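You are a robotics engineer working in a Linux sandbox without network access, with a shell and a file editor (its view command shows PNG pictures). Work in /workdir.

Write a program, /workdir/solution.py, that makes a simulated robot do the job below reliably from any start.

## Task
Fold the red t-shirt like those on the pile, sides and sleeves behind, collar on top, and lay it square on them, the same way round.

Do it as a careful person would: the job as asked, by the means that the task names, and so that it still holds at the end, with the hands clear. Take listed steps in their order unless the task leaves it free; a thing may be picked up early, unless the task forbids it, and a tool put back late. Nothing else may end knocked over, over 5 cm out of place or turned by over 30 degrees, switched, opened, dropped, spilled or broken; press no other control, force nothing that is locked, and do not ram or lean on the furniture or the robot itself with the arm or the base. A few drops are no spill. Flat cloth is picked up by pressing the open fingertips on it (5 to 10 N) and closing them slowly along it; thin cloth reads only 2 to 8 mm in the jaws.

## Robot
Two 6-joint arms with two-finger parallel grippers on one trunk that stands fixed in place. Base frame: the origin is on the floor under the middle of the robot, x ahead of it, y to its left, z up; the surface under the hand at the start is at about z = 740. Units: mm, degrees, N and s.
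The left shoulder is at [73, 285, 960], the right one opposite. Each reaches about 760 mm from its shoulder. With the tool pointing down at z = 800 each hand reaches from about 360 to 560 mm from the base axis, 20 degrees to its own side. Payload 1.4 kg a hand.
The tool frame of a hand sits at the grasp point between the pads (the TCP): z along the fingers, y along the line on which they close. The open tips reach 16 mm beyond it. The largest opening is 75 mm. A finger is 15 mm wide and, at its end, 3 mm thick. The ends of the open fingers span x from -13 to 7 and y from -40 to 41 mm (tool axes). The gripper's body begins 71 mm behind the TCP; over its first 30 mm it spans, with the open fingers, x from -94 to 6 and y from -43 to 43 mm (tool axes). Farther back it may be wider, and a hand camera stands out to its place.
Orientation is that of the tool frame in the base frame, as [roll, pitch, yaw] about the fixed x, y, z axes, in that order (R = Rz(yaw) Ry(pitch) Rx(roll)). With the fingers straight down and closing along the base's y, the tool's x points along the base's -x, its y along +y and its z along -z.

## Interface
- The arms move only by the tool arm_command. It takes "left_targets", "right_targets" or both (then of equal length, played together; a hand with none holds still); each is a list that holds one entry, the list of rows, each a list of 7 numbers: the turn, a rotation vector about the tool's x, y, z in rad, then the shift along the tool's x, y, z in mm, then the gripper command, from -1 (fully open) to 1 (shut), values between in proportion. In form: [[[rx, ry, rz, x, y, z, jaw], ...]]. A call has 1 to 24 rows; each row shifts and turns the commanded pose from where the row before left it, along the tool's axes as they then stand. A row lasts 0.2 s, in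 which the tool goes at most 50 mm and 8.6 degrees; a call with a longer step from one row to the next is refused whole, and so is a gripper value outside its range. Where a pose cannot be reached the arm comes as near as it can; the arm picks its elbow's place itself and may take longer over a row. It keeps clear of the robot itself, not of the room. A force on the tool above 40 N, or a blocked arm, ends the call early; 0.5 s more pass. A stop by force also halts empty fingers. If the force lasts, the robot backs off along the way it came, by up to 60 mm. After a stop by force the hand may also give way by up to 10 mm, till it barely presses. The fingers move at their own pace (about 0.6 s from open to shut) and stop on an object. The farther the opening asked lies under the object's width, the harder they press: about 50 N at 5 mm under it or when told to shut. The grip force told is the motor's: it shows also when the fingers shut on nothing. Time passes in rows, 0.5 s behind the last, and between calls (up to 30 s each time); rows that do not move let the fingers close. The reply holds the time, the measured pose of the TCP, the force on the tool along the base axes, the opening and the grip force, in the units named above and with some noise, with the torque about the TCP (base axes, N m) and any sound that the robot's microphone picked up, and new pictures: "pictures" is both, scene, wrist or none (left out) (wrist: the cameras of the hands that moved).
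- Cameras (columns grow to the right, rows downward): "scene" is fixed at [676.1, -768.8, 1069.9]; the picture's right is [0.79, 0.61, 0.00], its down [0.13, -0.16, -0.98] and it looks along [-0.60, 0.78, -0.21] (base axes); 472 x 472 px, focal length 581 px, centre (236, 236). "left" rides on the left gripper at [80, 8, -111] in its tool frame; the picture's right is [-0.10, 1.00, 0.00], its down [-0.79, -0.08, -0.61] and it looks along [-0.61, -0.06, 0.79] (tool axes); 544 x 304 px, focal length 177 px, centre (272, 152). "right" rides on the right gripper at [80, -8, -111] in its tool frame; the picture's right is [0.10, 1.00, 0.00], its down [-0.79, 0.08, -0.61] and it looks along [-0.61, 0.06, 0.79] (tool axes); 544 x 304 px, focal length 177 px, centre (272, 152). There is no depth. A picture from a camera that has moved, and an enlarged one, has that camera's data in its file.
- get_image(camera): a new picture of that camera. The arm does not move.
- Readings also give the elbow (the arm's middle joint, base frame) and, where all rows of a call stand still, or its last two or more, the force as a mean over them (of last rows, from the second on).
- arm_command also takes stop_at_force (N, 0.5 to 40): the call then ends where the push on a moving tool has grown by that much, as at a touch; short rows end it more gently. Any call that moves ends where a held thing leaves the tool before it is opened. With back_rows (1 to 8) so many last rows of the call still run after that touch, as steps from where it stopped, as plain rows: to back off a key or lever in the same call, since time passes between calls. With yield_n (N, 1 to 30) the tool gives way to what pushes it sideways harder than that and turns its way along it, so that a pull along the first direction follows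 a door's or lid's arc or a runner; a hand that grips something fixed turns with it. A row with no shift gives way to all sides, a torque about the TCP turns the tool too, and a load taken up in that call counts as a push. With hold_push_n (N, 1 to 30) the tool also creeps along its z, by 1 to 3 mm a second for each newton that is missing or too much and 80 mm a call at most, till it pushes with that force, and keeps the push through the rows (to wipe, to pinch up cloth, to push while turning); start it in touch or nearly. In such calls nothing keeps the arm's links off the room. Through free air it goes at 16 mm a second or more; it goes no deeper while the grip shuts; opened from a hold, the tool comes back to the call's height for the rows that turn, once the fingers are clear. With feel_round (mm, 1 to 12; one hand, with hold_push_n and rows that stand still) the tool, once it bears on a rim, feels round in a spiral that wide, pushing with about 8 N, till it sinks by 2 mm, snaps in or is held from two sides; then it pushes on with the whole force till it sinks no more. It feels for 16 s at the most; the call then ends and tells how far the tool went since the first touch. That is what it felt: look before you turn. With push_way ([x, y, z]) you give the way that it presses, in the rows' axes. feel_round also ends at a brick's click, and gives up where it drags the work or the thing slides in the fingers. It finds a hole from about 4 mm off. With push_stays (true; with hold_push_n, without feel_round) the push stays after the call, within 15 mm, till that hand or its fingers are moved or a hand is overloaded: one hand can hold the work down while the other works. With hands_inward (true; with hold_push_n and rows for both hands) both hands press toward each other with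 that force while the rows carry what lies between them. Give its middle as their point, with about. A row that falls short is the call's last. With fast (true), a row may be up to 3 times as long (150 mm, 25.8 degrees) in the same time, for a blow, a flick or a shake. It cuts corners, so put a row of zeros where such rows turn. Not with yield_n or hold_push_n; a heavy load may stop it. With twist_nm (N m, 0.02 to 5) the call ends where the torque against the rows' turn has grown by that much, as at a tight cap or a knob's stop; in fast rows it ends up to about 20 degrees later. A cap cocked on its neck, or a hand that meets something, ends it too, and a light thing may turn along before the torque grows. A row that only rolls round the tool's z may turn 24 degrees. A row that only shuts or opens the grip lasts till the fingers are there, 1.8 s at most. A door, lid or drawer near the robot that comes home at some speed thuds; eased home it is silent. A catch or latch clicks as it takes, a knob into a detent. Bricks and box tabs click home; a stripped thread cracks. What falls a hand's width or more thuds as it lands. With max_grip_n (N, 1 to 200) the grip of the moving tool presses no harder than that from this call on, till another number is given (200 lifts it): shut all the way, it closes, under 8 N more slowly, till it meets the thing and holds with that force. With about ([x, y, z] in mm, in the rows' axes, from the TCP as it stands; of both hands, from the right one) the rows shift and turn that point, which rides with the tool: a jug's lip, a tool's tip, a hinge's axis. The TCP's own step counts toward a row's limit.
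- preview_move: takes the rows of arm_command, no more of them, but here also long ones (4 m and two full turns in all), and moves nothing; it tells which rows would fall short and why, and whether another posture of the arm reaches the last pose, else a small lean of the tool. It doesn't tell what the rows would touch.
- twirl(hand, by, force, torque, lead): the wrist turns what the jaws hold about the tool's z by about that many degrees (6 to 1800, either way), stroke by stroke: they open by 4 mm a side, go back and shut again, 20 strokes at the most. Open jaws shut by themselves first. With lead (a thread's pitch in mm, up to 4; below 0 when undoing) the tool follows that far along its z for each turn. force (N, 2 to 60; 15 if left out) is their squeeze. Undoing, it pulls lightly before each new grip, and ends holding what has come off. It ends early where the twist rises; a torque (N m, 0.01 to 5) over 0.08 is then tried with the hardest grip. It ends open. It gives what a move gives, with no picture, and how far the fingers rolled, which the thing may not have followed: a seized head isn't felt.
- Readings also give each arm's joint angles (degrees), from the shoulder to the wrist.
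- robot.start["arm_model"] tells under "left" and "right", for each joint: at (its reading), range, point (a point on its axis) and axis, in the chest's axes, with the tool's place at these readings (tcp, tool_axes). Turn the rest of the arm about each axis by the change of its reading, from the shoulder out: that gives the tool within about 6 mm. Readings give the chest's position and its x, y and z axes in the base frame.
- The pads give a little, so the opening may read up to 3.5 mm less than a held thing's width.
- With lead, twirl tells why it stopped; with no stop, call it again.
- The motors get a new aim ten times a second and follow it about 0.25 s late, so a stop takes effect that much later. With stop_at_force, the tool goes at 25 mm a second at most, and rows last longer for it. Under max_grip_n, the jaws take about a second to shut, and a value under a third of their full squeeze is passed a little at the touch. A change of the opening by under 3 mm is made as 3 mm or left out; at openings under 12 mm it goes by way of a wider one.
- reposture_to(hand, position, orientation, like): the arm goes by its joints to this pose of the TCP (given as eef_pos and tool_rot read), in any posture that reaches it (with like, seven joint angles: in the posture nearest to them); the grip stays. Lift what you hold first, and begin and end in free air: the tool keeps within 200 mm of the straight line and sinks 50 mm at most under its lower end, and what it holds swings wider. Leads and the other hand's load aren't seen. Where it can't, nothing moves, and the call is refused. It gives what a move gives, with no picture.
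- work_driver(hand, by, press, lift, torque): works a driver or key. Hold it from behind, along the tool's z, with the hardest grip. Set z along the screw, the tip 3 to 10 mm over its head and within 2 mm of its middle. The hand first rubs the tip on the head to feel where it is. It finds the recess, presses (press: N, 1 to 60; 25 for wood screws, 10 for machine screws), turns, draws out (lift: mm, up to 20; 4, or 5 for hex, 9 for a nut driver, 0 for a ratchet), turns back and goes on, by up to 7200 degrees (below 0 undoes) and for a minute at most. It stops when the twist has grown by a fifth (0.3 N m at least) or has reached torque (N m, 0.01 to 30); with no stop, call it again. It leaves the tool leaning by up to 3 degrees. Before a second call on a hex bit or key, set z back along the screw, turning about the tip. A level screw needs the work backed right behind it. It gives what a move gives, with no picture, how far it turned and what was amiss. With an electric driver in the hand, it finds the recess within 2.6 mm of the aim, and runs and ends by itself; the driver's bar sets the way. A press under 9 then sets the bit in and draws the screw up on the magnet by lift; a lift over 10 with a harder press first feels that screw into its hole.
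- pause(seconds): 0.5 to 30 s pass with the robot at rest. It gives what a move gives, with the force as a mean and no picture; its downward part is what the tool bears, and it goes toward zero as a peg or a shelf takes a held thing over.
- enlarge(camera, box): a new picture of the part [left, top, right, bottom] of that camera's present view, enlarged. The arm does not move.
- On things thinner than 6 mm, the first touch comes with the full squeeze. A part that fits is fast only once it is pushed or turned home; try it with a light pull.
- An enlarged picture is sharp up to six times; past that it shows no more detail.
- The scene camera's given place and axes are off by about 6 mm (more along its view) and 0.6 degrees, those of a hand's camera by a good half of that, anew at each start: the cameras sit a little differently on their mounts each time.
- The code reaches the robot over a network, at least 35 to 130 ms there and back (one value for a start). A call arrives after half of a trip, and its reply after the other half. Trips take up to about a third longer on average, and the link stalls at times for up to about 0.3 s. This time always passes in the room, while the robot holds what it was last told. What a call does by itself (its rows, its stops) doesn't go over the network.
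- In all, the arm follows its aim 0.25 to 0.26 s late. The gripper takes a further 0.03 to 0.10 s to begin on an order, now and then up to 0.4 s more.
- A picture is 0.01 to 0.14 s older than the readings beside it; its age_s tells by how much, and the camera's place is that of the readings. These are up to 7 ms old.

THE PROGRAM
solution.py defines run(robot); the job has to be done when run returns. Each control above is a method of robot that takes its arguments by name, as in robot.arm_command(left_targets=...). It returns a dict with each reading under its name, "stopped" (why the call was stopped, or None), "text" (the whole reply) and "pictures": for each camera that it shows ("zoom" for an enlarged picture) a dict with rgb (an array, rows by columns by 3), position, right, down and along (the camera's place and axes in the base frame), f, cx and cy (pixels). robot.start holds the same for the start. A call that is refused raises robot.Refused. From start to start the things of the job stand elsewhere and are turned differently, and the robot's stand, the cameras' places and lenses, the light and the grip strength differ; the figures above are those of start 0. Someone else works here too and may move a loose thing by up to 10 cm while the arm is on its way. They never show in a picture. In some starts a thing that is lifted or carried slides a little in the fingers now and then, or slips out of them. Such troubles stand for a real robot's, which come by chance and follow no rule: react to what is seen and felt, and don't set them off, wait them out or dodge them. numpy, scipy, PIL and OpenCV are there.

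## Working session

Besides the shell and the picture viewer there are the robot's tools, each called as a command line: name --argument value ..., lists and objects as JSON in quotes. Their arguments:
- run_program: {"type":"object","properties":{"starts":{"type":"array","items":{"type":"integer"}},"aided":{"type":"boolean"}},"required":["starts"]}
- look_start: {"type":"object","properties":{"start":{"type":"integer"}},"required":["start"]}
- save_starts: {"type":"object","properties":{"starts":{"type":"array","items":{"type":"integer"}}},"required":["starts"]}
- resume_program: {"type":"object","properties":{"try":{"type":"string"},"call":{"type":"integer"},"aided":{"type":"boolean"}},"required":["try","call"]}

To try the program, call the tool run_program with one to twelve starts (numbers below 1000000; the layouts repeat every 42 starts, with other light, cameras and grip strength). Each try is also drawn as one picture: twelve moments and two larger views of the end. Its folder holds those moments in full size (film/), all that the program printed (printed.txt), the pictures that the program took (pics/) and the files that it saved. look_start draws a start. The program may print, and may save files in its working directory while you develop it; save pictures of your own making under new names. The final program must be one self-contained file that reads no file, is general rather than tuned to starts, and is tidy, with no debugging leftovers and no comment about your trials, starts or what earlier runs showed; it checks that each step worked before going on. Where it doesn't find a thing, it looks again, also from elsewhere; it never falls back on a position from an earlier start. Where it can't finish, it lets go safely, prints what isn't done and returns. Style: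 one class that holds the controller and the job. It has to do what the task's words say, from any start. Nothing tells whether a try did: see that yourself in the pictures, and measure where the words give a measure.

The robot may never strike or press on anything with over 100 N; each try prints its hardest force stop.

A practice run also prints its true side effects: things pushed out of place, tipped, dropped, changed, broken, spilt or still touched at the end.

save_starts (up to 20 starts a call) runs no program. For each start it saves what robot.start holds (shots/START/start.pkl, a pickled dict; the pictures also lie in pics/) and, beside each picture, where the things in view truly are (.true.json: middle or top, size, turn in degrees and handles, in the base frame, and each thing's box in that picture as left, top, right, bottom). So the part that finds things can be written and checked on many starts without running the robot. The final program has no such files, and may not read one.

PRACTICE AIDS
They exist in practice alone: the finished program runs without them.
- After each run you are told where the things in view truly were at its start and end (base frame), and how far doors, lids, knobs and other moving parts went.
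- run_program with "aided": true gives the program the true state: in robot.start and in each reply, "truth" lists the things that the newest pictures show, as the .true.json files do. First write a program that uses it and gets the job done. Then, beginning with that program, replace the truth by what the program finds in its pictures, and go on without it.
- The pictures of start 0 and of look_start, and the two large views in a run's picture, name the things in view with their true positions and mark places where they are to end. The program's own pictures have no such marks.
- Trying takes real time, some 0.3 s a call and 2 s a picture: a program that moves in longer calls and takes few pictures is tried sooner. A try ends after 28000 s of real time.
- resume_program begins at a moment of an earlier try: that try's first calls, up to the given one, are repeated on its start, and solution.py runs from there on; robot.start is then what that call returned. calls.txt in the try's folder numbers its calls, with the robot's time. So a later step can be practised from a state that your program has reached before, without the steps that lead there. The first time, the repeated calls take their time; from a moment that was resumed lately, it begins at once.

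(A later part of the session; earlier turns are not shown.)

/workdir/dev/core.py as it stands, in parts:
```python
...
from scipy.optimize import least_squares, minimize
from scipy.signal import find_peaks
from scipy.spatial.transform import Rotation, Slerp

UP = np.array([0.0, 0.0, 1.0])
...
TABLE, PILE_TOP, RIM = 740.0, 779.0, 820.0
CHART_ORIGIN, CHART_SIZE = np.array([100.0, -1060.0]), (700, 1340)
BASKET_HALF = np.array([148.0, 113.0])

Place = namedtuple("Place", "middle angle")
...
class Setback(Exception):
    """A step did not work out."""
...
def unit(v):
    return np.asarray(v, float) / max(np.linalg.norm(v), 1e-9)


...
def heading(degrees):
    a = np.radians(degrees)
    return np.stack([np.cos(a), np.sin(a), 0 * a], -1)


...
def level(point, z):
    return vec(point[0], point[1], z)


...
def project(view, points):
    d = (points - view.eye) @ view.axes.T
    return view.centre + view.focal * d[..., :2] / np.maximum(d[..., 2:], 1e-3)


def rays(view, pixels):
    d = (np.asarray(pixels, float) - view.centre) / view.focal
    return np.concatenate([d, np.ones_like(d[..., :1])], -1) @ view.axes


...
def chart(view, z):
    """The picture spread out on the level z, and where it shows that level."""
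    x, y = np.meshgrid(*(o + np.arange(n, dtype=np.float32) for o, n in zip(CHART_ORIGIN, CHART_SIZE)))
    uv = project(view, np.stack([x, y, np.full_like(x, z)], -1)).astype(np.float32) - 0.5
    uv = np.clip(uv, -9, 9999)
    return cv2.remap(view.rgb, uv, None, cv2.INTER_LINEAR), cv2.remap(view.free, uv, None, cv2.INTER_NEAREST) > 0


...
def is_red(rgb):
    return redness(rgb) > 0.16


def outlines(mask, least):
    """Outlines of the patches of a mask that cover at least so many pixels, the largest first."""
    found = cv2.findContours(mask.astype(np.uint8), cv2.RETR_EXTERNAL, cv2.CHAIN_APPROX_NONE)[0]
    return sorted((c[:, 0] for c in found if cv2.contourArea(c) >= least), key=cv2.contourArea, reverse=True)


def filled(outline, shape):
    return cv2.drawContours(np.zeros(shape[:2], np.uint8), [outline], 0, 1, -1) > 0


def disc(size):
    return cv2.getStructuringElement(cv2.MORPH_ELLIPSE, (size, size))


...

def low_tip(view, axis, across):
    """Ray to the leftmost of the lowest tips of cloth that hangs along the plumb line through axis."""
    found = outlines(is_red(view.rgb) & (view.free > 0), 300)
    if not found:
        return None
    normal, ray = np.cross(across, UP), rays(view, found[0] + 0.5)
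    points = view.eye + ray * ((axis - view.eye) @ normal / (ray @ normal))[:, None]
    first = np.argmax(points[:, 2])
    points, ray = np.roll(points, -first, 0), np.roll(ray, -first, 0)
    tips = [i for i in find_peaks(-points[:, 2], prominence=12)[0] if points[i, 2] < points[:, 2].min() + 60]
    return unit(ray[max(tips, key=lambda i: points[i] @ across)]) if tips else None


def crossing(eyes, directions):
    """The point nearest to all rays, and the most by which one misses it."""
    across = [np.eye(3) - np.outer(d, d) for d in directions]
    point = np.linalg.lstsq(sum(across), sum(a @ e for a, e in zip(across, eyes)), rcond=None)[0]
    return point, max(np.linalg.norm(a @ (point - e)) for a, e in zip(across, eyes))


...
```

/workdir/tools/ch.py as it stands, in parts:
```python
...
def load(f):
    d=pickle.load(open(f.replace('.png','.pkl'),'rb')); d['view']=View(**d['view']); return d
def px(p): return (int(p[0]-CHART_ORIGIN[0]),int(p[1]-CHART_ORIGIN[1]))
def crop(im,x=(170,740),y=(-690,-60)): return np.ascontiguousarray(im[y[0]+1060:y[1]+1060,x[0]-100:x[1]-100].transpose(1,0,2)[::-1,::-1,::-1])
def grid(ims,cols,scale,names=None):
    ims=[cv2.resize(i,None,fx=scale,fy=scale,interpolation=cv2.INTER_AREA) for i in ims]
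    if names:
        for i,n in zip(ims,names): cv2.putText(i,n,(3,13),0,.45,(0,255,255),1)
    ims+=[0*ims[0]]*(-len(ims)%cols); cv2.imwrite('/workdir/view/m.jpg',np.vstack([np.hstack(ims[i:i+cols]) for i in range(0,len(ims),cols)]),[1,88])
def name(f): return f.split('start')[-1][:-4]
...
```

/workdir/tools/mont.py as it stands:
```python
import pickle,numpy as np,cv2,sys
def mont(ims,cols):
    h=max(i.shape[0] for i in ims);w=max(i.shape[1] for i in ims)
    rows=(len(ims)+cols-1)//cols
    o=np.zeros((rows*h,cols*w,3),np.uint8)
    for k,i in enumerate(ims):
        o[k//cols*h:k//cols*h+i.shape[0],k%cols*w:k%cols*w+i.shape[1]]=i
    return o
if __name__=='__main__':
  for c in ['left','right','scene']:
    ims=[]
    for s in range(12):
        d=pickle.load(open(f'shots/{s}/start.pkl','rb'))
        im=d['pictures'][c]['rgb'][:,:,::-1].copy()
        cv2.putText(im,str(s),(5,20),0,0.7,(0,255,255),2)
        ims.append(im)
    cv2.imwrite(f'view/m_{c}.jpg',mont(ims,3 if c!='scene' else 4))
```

```bash
cd /workdir; cat tools/ch.py tools/m.py; ls runs/013_start91 runs/013_start89; cat runs/013_start91/log.txt; nproc; free -g
```

```text
"""charts of saved views: ch.py cols scale files"""
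import sys,pickle; sys.path[:0]=['/workdir/dev','/workdir/tools']
from core import *
def load(f):
    d=pickle.load(open(f.replace('.png','.pkl'),'rb')); d['view']=View(**d['view']); return d
def px(p): return (int(p[0]-CHART_ORIGIN[0]),int(p[1]-CHART_ORIGIN[1]))
def crop(im,x=(170,740),y=(-690,-60)): return np.ascontiguousarray(im[y[0]+1060:y[1]+1060,x[0]-100:x[1]-100].transpose(1,0,2)[::-1,::-1,::-1])
def grid(ims,cols,scale,names=None):
    ims=[cv2.resize(i,None,fx=scale,fy=scale,interpolation=cv2.INTER_AREA) for i in ims]
    if names:
        for i,n in zip(ims,names): cv2.putText(i,n,(3,13),0,.45,(0,255,255),1)
    ims+=[0*ims[0]]*(-len(ims)%cols); cv2.imwrite('/workdir/view/m.jpg',np.vstack([np.hstack(ims[i:i+cols]) for i in range(0,len(ims),cols)]),[1,88])
def name(f): return f.split('start')[-1][:-4]
if __name__=='__main__':
    ims=[]
    for f in sys.argv[3:]:
        d=load(f); end='_end' in f; rgb=chart(d['view'],800 if end else TABLE+4)[0]; T=d['things'].get('shirt')
        if T:
            for c in T['own_corners']+[T['neck']]: cv2.circle(rgb,px(np.array(c)+d['off']),3,(0,255,0),1)
        ims.append(crop(rgb,(190,550),(-220,160)) if end else crop(rgb))
    grid(ims,int(sys.argv[1]),float(sys.argv[2]),[name(f) for f in sys.argv[3:]])
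import sys,cv2,numpy as np,glob
sys.path.insert(0,'/workdir/tools')
from mont import mont
cols=int(sys.argv[1]); sc=float(sys.argv[2]); ims=[]
for f in sys.argv[3:]:
    im=cv2.imread(f)
    if im is None: continue
    if im.shape[0]==472: im=cv2.resize(im,(304,304),interpolation=cv2.INTER_AREA)
    im=cv2.resize(im,None,fx=sc,fy=sc,interpolation=cv2.INTER_CUBIC if sc>1 else cv2.INTER_AREA)
    cv2.putText(im,'/'.join(f.split('/')[-2:])[:-4],(4,14),0,0.45,(0,255,255),1); ims.append(im)
cv2.imwrite('/workdir/view/m.jpg',mont(ims,cols),[1,88])
runs/013_start89:
01_cal.pkl
01_cal.png
02_cal.pkl
02_cal.png
03_cal.pkl
03_cal.png
04_cal.pkl
04_cal.png
05_cal.pkl
05_cal.png
06_cal.pkl
06_cal.png
07_cal.pkl
07_cal.png
08_cal.pkl
08_cal.png
09_cal.pkl
09_cal.png
10_cal.pkl
10_cal.png
11_cal.pkl
11_cal.png
12_cal.pkl
12_cal.png
13_pile.pkl
13_pile.png
14_basket.pkl
14_basket.png
15_basket.pkl
15_basket.png
16_aside.pkl
16_aside.png
17_aside.pkl
17_aside.png
18_heap.pkl
18_heap.png
19_hang.pkl
19_hang.png
20_hang.pkl
20_hang.png
21_hang.pkl
21_hang.png
22_hang.pkl
22_hang.png
23_hang.pkl
23_hang.png
24_hang.pkl
24_hang.png
25_lay1.pkl
25_lay1.png
26_lay1.pkl
26_lay1.png
27_lay1.pkl
27_lay1.png
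28_lay1.pkl
28_lay1.png
29_first.pkl
29_first.png
30_lay2.pkl
30_lay2.png
31_lay2.pkl
31_lay2.png
32_flat.pkl
32_flat.png
33_flat_scene.png
34_sleeve3.pkl
34_sleeve3.png
35_sleeve3.pkl
35_sleeve3.png
36_hem0.pkl
36_hem0.png
37_hem0.pkl
37_hem0.png
38_side0.pkl
38_side0.png
39_sleeve2.pkl
39_sleeve2.png
40_sleeve2.pkl
40_sleeve2.png
41_hem1.pkl
41_hem1.png
42_hem1.pkl
42_hem1.png
43_side1.pkl
43_side1.png
44_side1_scene.png
45_over.pkl
45_over.png
46_over.pkl
46_over.png
47_over_scene.png
48_end.pkl
48_end.png
49_end_scene.png
calls.txt
film
film.png
log.txt
pics
printed.txt
solution.py
trace.txt

runs/013_start91:
01_cal.pkl
01_cal.png
02_cal.pkl
02_cal.png
03_cal.pkl
03_cal.png
04_cal.pkl
04_cal.png
05_cal.pkl
05_cal.png
06_cal.pkl
06_cal.png
07_cal.pkl
07_cal.png
08_cal.pkl
08_cal.png
09_cal.pkl
09_cal.png
10_cal.pkl
10_cal.png
11_cal.pkl
11_cal.png
12_cal.pkl
12_cal.png
13_pile.pkl
13_pile.png
14_basket.pkl
14_basket.png
15_basket.pkl
15_basket.png
16_aside.pkl
16_aside.png
17_aside.pkl
17_aside.png
18_heap.pkl
18_heap.png
19_hang.pkl
19_hang.png
20_hang.pkl
20_hang.png
21_hang.pkl
21_hang.png
22_hang.pkl
22_hang.png
23_hang.pkl
23_hang.png
24_lay1.pkl
24_lay1.png
25_lay1.pkl
25_lay1.png
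26_lay1.pkl
26_lay1.png
27_lay1.pkl
27_lay1.png
28_first.pkl
28_first.png
calls.txt
film
film.png
log.txt
pics
printed.txt
solution.py
trace.txt
53 cal off [1.6 6.1 0. ] rms 0.32 12 [-0.3 -0.3 -0.3 -2.  -4.5  2.7  5.7  0.9 -5.7] [-0.1  0.3  0.3 -0.5  0.1 -2.2 -1.2  2.5  2.9]
57 pile [-6.1 -0.1  8. ] -0.42607831954956055
64 basket [-5.  -6.2 40. ] -0.7929904611355312
83 aside [328.0, -838.0, 780.0] 116.0 [ -4.8 -18.   40. ] -0.896017115449979
89 heap corner 2 error [-15.6   8.9   1. ]
94 heap before [ 227.1 -786.6  761.7]
101 heap pinch [ 228.8 -791.4  753.8] 8.1 2.5 15.3
112 hang [[-62, 31, -431], [-44, -28, -275], [-1, -16, 1], [54, 15, -425], [-45, -14, -209]]
113 hang [[-57, 28, -432], [-43, -28, -275], [-1, -16, 1], [58, 14, -424], [-44, -14, -209]]
115 hang [[-59, 26, -432], [-43, -30, -275], [-1, -16, 1], [56, 13, -425], [-45, -16, -209]]
118 hang tip [ 14.7   3.7 -17.1]
119 hang caught 2.2
119 hang span 429.7379800706968
125 lay1 ready [ 247.2  -70.6 1063.7] [ 148.5 -487.7 1055.5] [[240, -59, 1066], [199, -245, 893], [147, -502, 1035], [247, -165, 773], [170, -395, 847]]
128 lay1 laid [-8.1 -6.5 -4.6] [-4.2 -4.8  4. ]
138 first open 0.68 [[627, -136, 770], [436, -296, 756], [525, -601, 741], [344, -183, 741], [356, -436, 742]]
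138 regrip {'left': array([ 335.5, -311.7,  743. ]), 'right': array([ 432.4, -535.6,  743. ])}
2
               total        used        free      shared  buff/cache   available
Mem:               3           0           3           0           0           3
Swap:              0           0           0
```

```bash
cd /workdir; python3 tools/ch.py 3 1.0 runs/013_start9[123]/*_first.png
```

```text
(no output)
```

View /workdir/view/m.jpg

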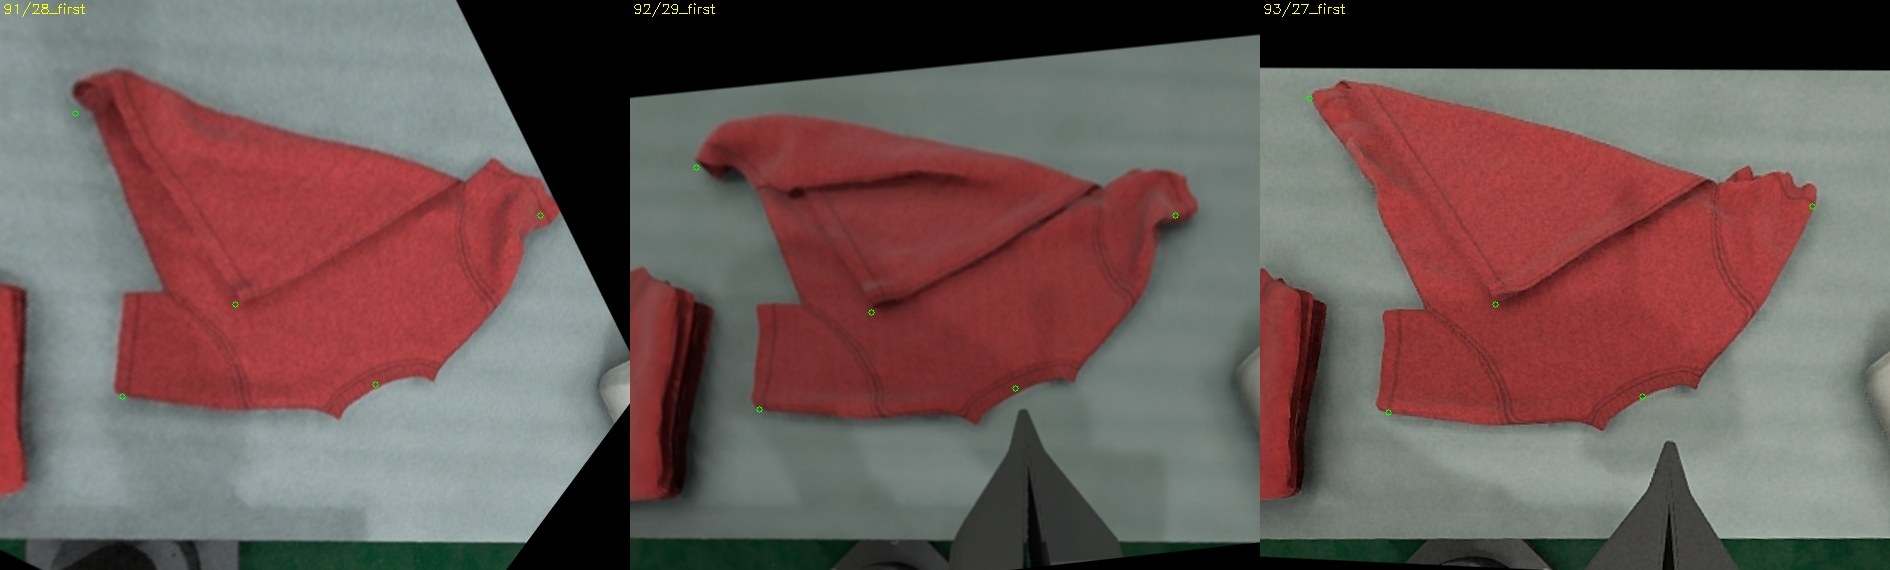

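```bash
cd /workdir; python3 tools/ch.py 3 1.0 runs/013_start89/{32_flat,38_side0,43_side1}.png; cp view/m.jpg view/a.jpg; python3 tools/m.py 3 1.0 runs/013_start89/{13_pile,44_side1_scene,47_over_scene,48_end,49_end_scene}.png; cat runs/013_start89/log.txt
```

```text
52 cal off [1.2 7.8 0. ] rms 0.32 12 [-0.3 -0.5 -0.4 -1.  -3.5  4.1 -2.7 -0.2  1.7] [-0.1 -0.2  0.5  2.9  0.  -0.5  1.2 -1.6 -6.7]
56 pile [-3.2 -3.8  8. ] -0.6900672912597656
62 basket [-4.3 -4.3 40. ] -0.759011870875554
79 aside [334.0, -842.0, 780.0] 116.0 [ -2.5 -14.3  40. ] -0.352708596334935
85 heap corner 2 error [-13.2   8.2   1. ]
91 heap before [ 234.3 -786.9  756.1]
98 heap pinch [ 236.7 -792.8  753.9] 8.0 3.4 14.0
108 hang [[-57, 30, -422], [-42, -30, -266], [4, 7, 5], [63, 1, -415], [-43, -27, -194]]
109 hang [[-50, 20, -423], [-37, -31, -267], [4, 7, 5], [69, 10, -414], [-38, -27, -195]]
111 hang [[-58, 19, -422], [-40, -34, -266], [4, 7, 5], [61, 5, -415], [-41, -29, -194]]
112 hang [[-55, 30, -422], [-41, -30, -266], [4, 7, 5], [65, 4, -414], [-42, -27, -194]]
115 hang tip [ 14.7 -12.2  19.1]
116 hang caught 1.9
116 hang span 409.6674940527146
121 lay1 ready [ 198.1 -171.1 1082.8] [ 197.  -577.8 1071.6] [[200, -207, 839], [197, -509, 812], [201, -580, 1068], [181, -169, 1042], [208, -386, 953]]
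124 lay1 laid [-5.4 -0.7  0.6] [-3.  -6.1  1.9]
132 first open 0.67 [[311, -223, 752], [311, -534, 750], [556, -591, 758], [525, -163, 765], [454, -388, 742]]
136 regrip before [ 319.3 -227.7  757.1] [ 323.2 -524.5  757.8]
148 regrip pinch [ 323.9 -234.8  752.9] 8.3 1.4 35.9 [ 324.9 -524.9  745.2] 7.2 2.2 25.4
149 lay2 axis 12 [ 621.  -297.3    0. ]
155 lay2 ready [ 167.9 -256.4 1185.5] [ 227.3 -526.4 1195.9] [[169, -260, 1184], [217, -535, 1185], [201, -556, 868], [165, -273, 830], [221, -425, 774]]
159 lay2 laid [-1.3 -8.8  6.3] [ 0.9 -5.1  6.3]
167 flat open 0.97 [[620, -154, 756], [675, -427, 762], [392, -593, 750], [280, -148, 753], [242, -394, 742]]
167 flat length 418.50029868567594 axis 14.318486404197337
171 sleeve3 before [ 298.7 -160.4  756. ]
177 sleeve3 pinch [ 298.7 -161.7  744.2] 8.4 0.1 0.3
181 sleeve3 placed [ 5.4  2.3 16.1]
186 hem0 before [ 593.6 -169.5  753.7]
193 hem0 pinch [ 605.7 -167.   745.8] 6.9 0.0 10.2
195 hem0 placed [ 7.8  0.1 23. ]
201 side0 open 0.97 [[621, -153, 755], [675, -426, 762], [392, -593, 751], [277, -144, 750], [242, -394, 742]]
205 sleeve2 before [ 401.4 -571.6  754.2]
212 sleeve2 pinch [ 403.7 -575.1  745.1] 8.0 1.9 26.5
215 sleeve2 placed [ 4.2 -5.2 14.5]
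222 hem1 before [ 613.9 -371.6  755. ]
229 hem1 pinch [ 633.2 -373.5  746.4] 7.0 0.0 13.2
232 hem1 placed [ 2.1  1.1 17.8]
237 side1 open 0.75 [[621, -152, 755], [647, -375, 746], [369, -345, 764], [278, -144, 750], [248, -396, 742]]
242 lift before [ 246.2 -316.3  762.4] [ 280.6 -458.3  764.5]
248 lift pinch [ 255.9 -343.7  760.6] 2.2 1.8 55.5 [ 279.9 -457.8  745.7] 8.3 1.7 32.6
257 over [[423, 62, 807], [476, -12, 831], [457, 13, 1110], [342, -14, 1080], [388, -44, 1189]]
261 over set [432.   44.  804.9] [458.3 -67.1 807.1]
270 end {'name': 'red t-shirt', 'centre': [365.0, -30.0, 797.0], 'corners': [[253.0, 71.0, 771.0], [327.0, -157.0, 793.0], [497.0, -103.0, 781.0], [417.0, 62.0, 787.0]], 'top_z': 830.0, 'own_corners': [[417.0, 62.0, 787.0], [484.0, -22.0, 783.0], [350.0, -28.0, 801.0], [295.0, -34.0, 814.0]], 'lies_open': 0.3, 'neck': [446.0, -33.0, 814.0]} {'name': 'folded red t-shirt', 'centre': [372.0, -30.0, 771.0], 'size': [189.0, 229.0, 21.0], 'yaw': -90.0, 'tilt': 0, 'foot_top_z': [761.0, 782.0]}
```

View /workdir/view/a.jpg

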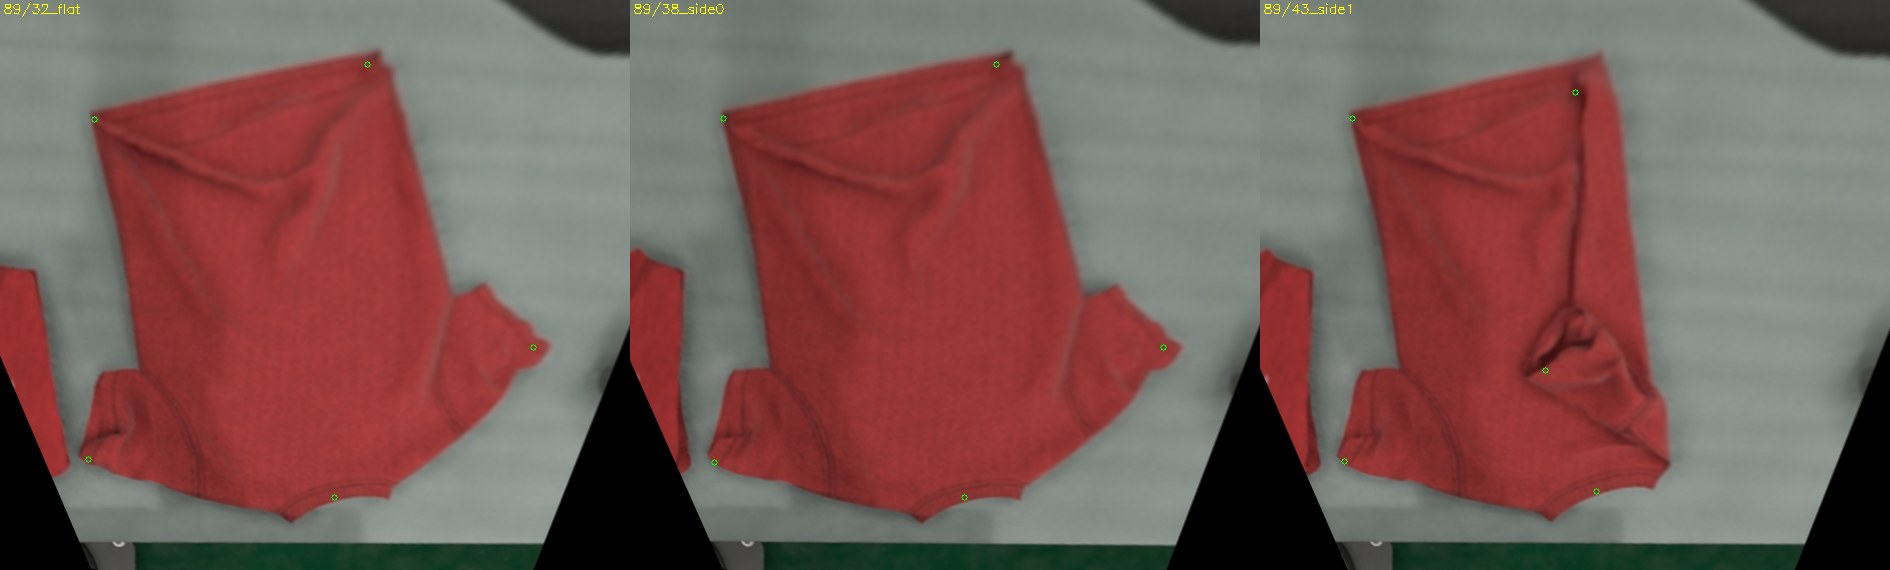

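View /workdir/view/m.jpg

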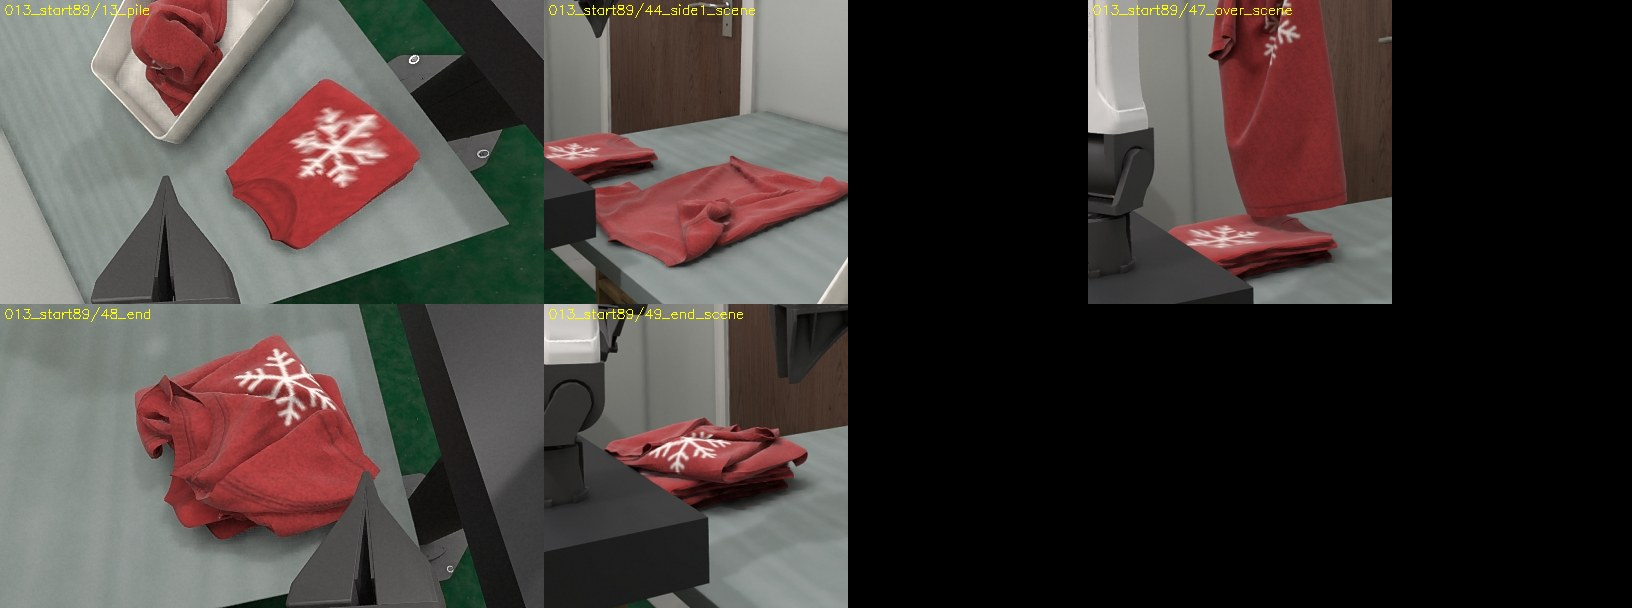

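```bash
cd /workdir; cat > tools/tip.py <<'E'
import sys,glob; sys.path[:0]=['/workdir/dev','/workdir/tools']
from ch import *
ims=[];names=[]
for r in sys.argv[1:]:
    fs=sorted(glob.glob(r+'/*_hang.png'))
    for f in (fs[0],fs[-2]):
        d=load(f); v=d['view']; im=v.rgb[...,::-1].copy(); C=np.array(d['things']['shirt']['own_corners'])+d['off']
        for i,c in enumerate(C):
            p=project(v,c).astype(int); cv2.circle(im,(int(p[0]),int(p[1])),2,(0,255,0),-1); cv2.putText(im,str(i),(int(p[0])+3,int(p[1])),0,.4,(0,255,0),1)
        ims.append(im[:,120:424].copy()); names.append(name(f))
grid(ims,6,1.0,names)
E
python3 tools/tip.py runs/013_start{84,86,88,91,92,93}
```

```text
(no output)
```

View /workdir/view/m.jpg

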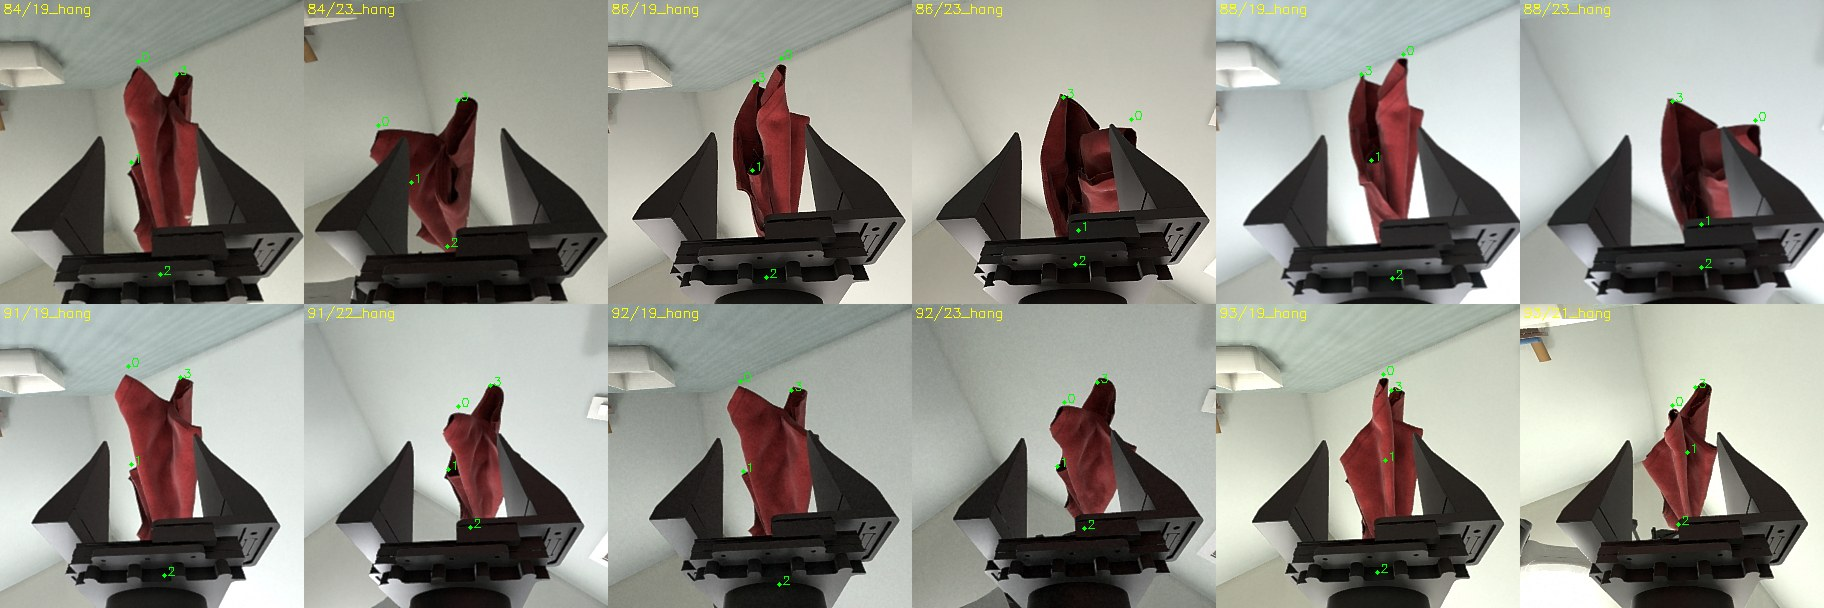

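```bash
cd /workdir; grep -E " (sleeve3|sleeve2|hem1) " runs/013_start89/trace.txt | grep arm | cut -d'|' -f1 | sed -E 's/L \[[^R]*R/R/' ; grep -E " heap " runs/013_start9[1-3]/trace.txt | grep arm | cut -d'|' -f1 | sed -E 's/L \[[^R]*R/R/' | cut -c16-; tail -30 runs/013_start89/calls.txt | cut -c1-150 | head -12
```

```text
104 arm sleeve3 170.1 1274 R [303, -156, 800] [-0.6, -0.9, 0.0] 40.0 0.1 
105 arm sleeve3 170.9 1278 R [299, -160, 756] [0.9, -0.6, -0.6] 40.0 0.0 
106 arm sleeve3 177.4 1336 R [299, -162, 744] [-0.7, -0.1, 8.4] 0.1 0.3 
107 arm sleeve3 178.2 1342 R [295, -164, 761] [-1.6, 0.3, -0.7] 0.0 0.1 
108 arm sleeve3 180.6 1345 R [375, -388, 759] [0.5, 1.0, -0.2] 0.0 0.0 
111 arm sleeve3 181.6 1349 R [374, -389, 759] [0.4, 0.7, 1.1] 28.0 0.0 
112 arm sleeve3 183.0 1350 R [376, -400, 833] [-0.2, 0.3, 0.3] 28.0 0.1 
129 arm sleeve2 204.4 1432 R [407, -568, 800] [1.4, -2.0, 0.0] 40.0 0.1 
130 arm sleeve2 205.2 1435 R [401, -572, 754] [1.1, 0.5, 0.3] 40.0 0.0 
131 arm sleeve2 212.0 1509 R [404, -575, 745] [-0.3, 1.6, 8.0] 1.9 26.5 
132 arm sleeve2 212.7 1516 R [399, -572, 750] [1.6, -1.4, -0.1] 1.9 26.6 
133 arm sleeve2 215.3 1536 R [360, -342, 758] [1.1, -0.5, 0.7] 1.9 26.2 
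136 arm sleeve2 216.4 1549 R [359, -340, 758] [0.2, -0.1, 0.1] 27.8 0.1 
137 arm sleeve2 217.7 1558 R [356, -329, 830] [0.1, 0.5, -1.8] 27.8 0.0 
140 arm hem1 219.8 1572 R [625, -366, 811] [1.2, 0.0, -1.1] 33.8 0.1 
141 arm hem1 220.8 1577 R [611, -370, 755] [1.9, 0.7, -0.7] 33.8 0.2 
142 arm hem1 221.6 1584 R [613, -371, 753] [-3.8, 0.2, -0.2] 33.8 0.1 
143 arm hem1 222.4 1590 R [614, -372, 755] [3.1, 0.1, -0.5] 33.8 0.0 
144 arm hem1 229.1 1640 R [633, -373, 746] [-3.3, 0.9, 7.0] 0.0 13.2 
145 arm hem1 229.9 1646 R [633, -373, 749] [0.3, 0.1, 1.2] 0.0 13.5 
146 arm hem1 231.6 1654 R [611, -333, 761] [1.9, -0.1, -1.1] 0.0 13.7 
149 arm hem1 232.6 1657 R [609, -332, 758] [-0.7, 0.3, -0.5] 28.0 0.0 
150 arm hem1 234.0 1660 R [606, -321, 830] [-2.5, 0.3, -0.6] 28.0 0.1 
1/trace.txt:49 arm heap 86.6 312 R [281, -723, 968] [0.4, -0.4, -0.1] 0.0 45.4 
1/trace.txt:50 arm heap 88.7 317 R [359, -840, 935] [2.1, -1.8, 0.2] 0.0 45.1 
1/trace.txt:53 arm heap 92.3 326 R [226, -787, 873] [0.1, -2.3, 0.3] 45.0 0.0 
1/trace.txt:54 arm heap 93.6 338 R [226, -782, 761] [-1.3, 2.8, 0.5] 45.0 0.0 
1/trace.txt:55 arm heap 94.4 358 R [227, -787, 762] [-0.5, 1.3, -0.3] 45.0 0.1 
1/trace.txt:56 arm heap 101.1 537 R [229, -791, 754] [-1.2, 0.5, 8.1] 2.5 15.3 
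1/trace.txt:57 arm heap 102.1 554 R [228, -789, 756] [0.6, -0.9, 2.0] 2.5 15.2 
1/trace.txt:58 arm heap 105.8 592 R [365, -702, 1340] [0.3, 0.3, -1.5] 2.5 15.1 
1/trace.txt:59 arm heap 110.4 631 R [464, -195, 1372] [1.4, 0.2, 0.0] 2.5 14.5 
2/trace.txt:48 arm heap 81.5 311 R [363, -749, 1048] [0.3, 0.3, -1.2] 0.0 45.9 
2/trace.txt:49 arm heap 83.1 313 R [297, -846, 936] [-0.3, -3.3, 0.5] 0.0 46.2 
2/trace.txt:52 arm heap 86.8 321 R [238, -785, 874] [0.1, -2.2, 0.7] 44.4 0.1 
2/trace.txt:53 arm heap 88.0 332 R [236, -782, 762] [-0.2, 0.5, -0.3] 44.4 0.1 
2/trace.txt:54 arm heap 94.8 540 R [239, -789, 758] [-1.0, 1.9, 6.5] 3.5 15.3 
2/trace.txt:55 arm heap 95.6 556 R [239, -786, 760] [0.7, -1.4, 0.2] 3.5 14.5 
2/trace.txt:56 arm heap 99.2 602 R [369, -692, 1341] [-1.3, 0.5, -2.0] 3.3 14.8 
2/trace.txt:57 arm heap 103.9 655 R [463, -196, 1373] [0.1, -0.2, -3.0] 3.3 14.4 
3/trace.txt:48 arm heap 85.0 337 R [275, -710, 956] [0.2, 0.4, -0.6] 0.0 44.8 
3/trace.txt:49 arm heap 87.0 340 R [353, -834, 937] [1.0, -0.4, 0.6] 0.0 45.4 
3/trace.txt:52 arm heap 90.3 348 R [237, -787, 872] [0.6, 0.1, 0.7] 44.8 0.0 
3/trace.txt:53 arm heap 91.5 359 R [232, -786, 759] [-0.7, 2.1, -0.3] 44.8 0.1 
3/trace.txt:54 arm heap 98.1 538 R [236, -792, 754] [-0.5, 2.7, 7.4] 1.8 59.8 
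3/trace.txt:55 arm heap 98.9 566 R [235, -790, 757] [1.0, -3.0, -0.3] 1.8 58.8 
3/trace.txt:56 arm heap 102.5 632 R [368, -696, 1339] [-0.7, 1.0, -2.9] 1.8 58.6 
3/trace.txt:57 arm heap 107.1 680 R [464, -198, 1373] [0.8, 0.7, 0.0] 1.8 58.8 
144 229.1 s arm_command
145 229.9 s arm_command
146 231.6 s arm_command
147 231.6 s get_image
148 231.7 s enlarge
149 232.6 s arm_command
150 234.0 s arm_command
151 234.0 s get_image
152 234.1 s enlarge
153 237.2 s arm_command
154 237.2 s get_image
155 237.3 s enlarge
```

```bash
cd /workdir; cp solution.py dev/exp13.py; python3 - <<'E'
s=open('dev/core.py').read()
a=s.index('def low_tip('); b=s.index('def crossing(')
s=s[:a]+'''def lowest_ray(view, bearing_of=None):
    """The steepest ray to the outline of the hanging shirt, if asked only near the vertical through a ray."""
    found = outlines(is_red(view.rgb) & (view.free > 0), 300)
    if not found:
        return None
    edges = [rays(view, outline + 0.5) for outline in found]
    edges = [edge / np.linalg.norm(edge, axis=1, keepdims=True) for edge in edges]
    edge = max(edges, key=lambda e: e[:, 2].max())
    if bearing_of is not None:
        edge = edge[abs(edge @ unit(np.cross(bearing_of, UP))) < 0.08]
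    return edge[edge[:, 2] < edge[:, 2].min() + 0.01].mean(0) if len(edge) else None


def spot(place, u, v, z):
    """The point u along a place's heading and v to the left of it, at the height z."""
    return level(place.middle + u * heading(place.angle) + v * heading(place.angle + 90), z)


def sample(image, place, u, v):
    """A chart's values at points given along and across a place's heading."""
    along, across = heading(place.angle), heading(place.angle + 90)
    x, y = (place.middle[i] - CHART_ORIGIN[i] + u * along[i] + v * across[i] for i in (0, 1))
    return map_coordinates(np.float32(image), np.broadcast_arrays(y, x), order=1)


def shirt_patch(view, pile):
    """Chart of a view, and the patch that the shirt covers on the table beside the pile."""
    rgb, seen = chart(view, TABLE + 4)
    corners = np.array([spot(pile, i * (PILE_HALF[0] + 4), j * (PILE_HALF[1] + 4), pile.middle[2] + 6)
                        for i in (-1, 1) for j in (-1, 1)])
    cast = view.eye + (corners - view.eye) * (view.eye[2] - TABLE - 4) / (view.eye[2] - corners[0, 2])
    hidden = filled(cv2.convexHull(np.int32(np.r_[corners, cast][:, :2] - CHART_ORIGIN)), rgb.shape)
    red = cv2.morphologyEx(np.uint8(is_red(rgb) & seen & ~hidden), cv2.MORPH_OPEN, disc(5))
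    found = outlines(red, 15000)
    if not found:
        raise Setback("the shirt is not to be seen on the table")
    return rgb, filled(found[0], rgb.shape)


def fit_collar(patch, right, left, angles):
    """Place of the neck, heading for the hem, from the top edge so far to its right and left, and the misfit."""
    inside = np.uint8(patch)
    distance = cv2.distanceTransform(1 - inside, cv2.DIST_L2, 5) - cv2.distanceTransform(inside, cv2.DIST_L2, 5)
    v = np.r_[np.arange(-right, left, 8.0), np.arange(-56, 57, 8.0)]
    u = np.interp(abs(v), *TOP_EDGE)

    def misfit(poses):
        along, across = heading(poses[:, 2:])[..., :2], heading(poses[:, 2:] + 90)[..., :2]
        points = poses[:, None, :2] - CHART_ORIGIN + v[:, None] * across
        depth = [map_coordinates(distance, (points + (u + d)[:, None] * along).T[::-1], order=1, mode="nearest").T + 0.9 * d
                 for d in (-7, 0, 7)]
        return np.log1p((np.array(depth) / 3) ** 2).mean((0, 2))

    edge = outlines(patch, 0)[0][::3] + CHART_ORIGIN
    poses = np.array([(x, y, angle) for x, y in edge for angle in angles])
    best = poses[np.argmin(misfit(poses))]
    fit = minimize(lambda x: misfit(x[None])[0], best, method="Nelder-Mead",
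                   options={"initial_simplex": best + np.r_[np.zeros((1, 3)), np.diag([2, 2, 2])]})
    return Place(level(fit.x, TABLE), fit.x[2]), fit.fun


def side_edges(patch, neck, u):
    """How far the shirt reaches to the right and to the left of its middle line, so far from the neck."""
    v = np.arange(-300.0, 301)
    covered = sample(patch, neck, np.asarray(u, float)[:, None], v) > 0.5
    return -np.where(covered, v, 0).min(1), np.where(covered, v, 0).max(1)


'''+s[b:]
s=s.replace('''BASKET_HALF = np.array([148.0, 113.0])
''','''BASKET_HALF, PILE_HALF = np.array([148.0, 113.0]), np.array([114.5, 94.5])
# The flat shirt, measured from the middle of its neck: u toward the hem, v to the left.
TOP_EDGE = ([0, 25, 51, 132, 238], [0, -3, -13, 33, 92])
LENGTH, BODY_HALF = 410.0, 154.0
''')
s=s.replace('from scipy.signal import find_peaks\n','')
open('dev/core.py','w').write(s)
E
cat > tools/col.py <<'E'
import sys,glob,time; sys.path[:0]=['/workdir/dev','/workdir/tools']
from ch import *
def pile_of(d): P=d['things']['pile']; return Place(level(P['centre']+d['off'],PILE_TOP),P['yaw']+90)
def draw(rgb,N,r,l):
    for v in np.arange(-r,l,4.): cv2.circle(rgb,px(spot(N,np.interp(abs(v),*TOP_EDGE),v,0)),1,(255,255,0),-1)
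    for u,v in ((185,198),(169,162),(410,152),(410,0),(200,0)):
        for s in (1,-1): cv2.circle(rgb,px(spot(N,u,s*v,0)),2,(0,255,255),-1)
if __name__=='__main__':
  ims=[]
  for f in sys.argv[1:]:
    d=load(f); rgb,patch=shirt_patch(d['view'],pile_of(d)); t=time.time(); r,l=(65,65) if 'side1' in f else (132,238)
    N,m=fit_collar(patch,r,l,np.arange(-180,180,4)); print(name(f),N.middle.round(),round(N.angle,1),round(m,2),(N.middle-d['things']['shirt']['neck']-d['off']).round(),round(time.time()-t,1))
    draw(rgb,N,r,l); ims.append(crop(rgb))
  grid(ims,3,1,[name(f) for f in sys.argv[1:]])
E
python3 tools/col.py runs/013_start9[123]/*_first.png runs/013_start*/*_flat.png runs/013_start89/43_side1.png
```

```text
91/28_first [ 354. -443.  740.] 23.9 0.51 [-1. -7. -2.] 0.7
92/29_first [ 351. -453.  740.] 26.1 0.53 [-1. -7. -2.] 0.6
93/27_first [ 344. -446.  740.] 25.4 0.41 [ 1. -3. -2.] 0.6
84/32_flat [ 572. -213.  740.] -181.2 1.84 [125. 144.  -2.] 0.9
85/30_flat [ 392. -176.  740.] -76.6 1.38 [139. 127.  -1.] 0.4
86/32_flat [ 584. -391.  740.] 132.8 1.78 [237.  32. -11.] 0.4
87/32_flat [ 447. -408.  740.] -91.7 1.71 [ 92. 143.  -6.] 0.4
88/32_flat [ 579. -193.  740.] -157.8 1.37 [ 88. 145.  -6.] 0.7
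89/32_flat [ 241. -399.  740.] 13.4 0.34 [-1. -5. -2.] 0.7
90/30_flat [ 631. -232.  740.] -149.0 1.46 [381. 199.  -2.] 0.7
94/28_flat [ 457. -188.  740.] 121.5 1.01 [-3. -2. -2.] 0.4
95/28_flat [ 491. -284.  740.] 100.3 1.38 [ 62. -96. -24.] 0.4
89/43_side1 [ 247. -400.  740.] 18.4 0.16 [-1. -4. -2.] 0.3
```

View /workdir/view/m.jpg

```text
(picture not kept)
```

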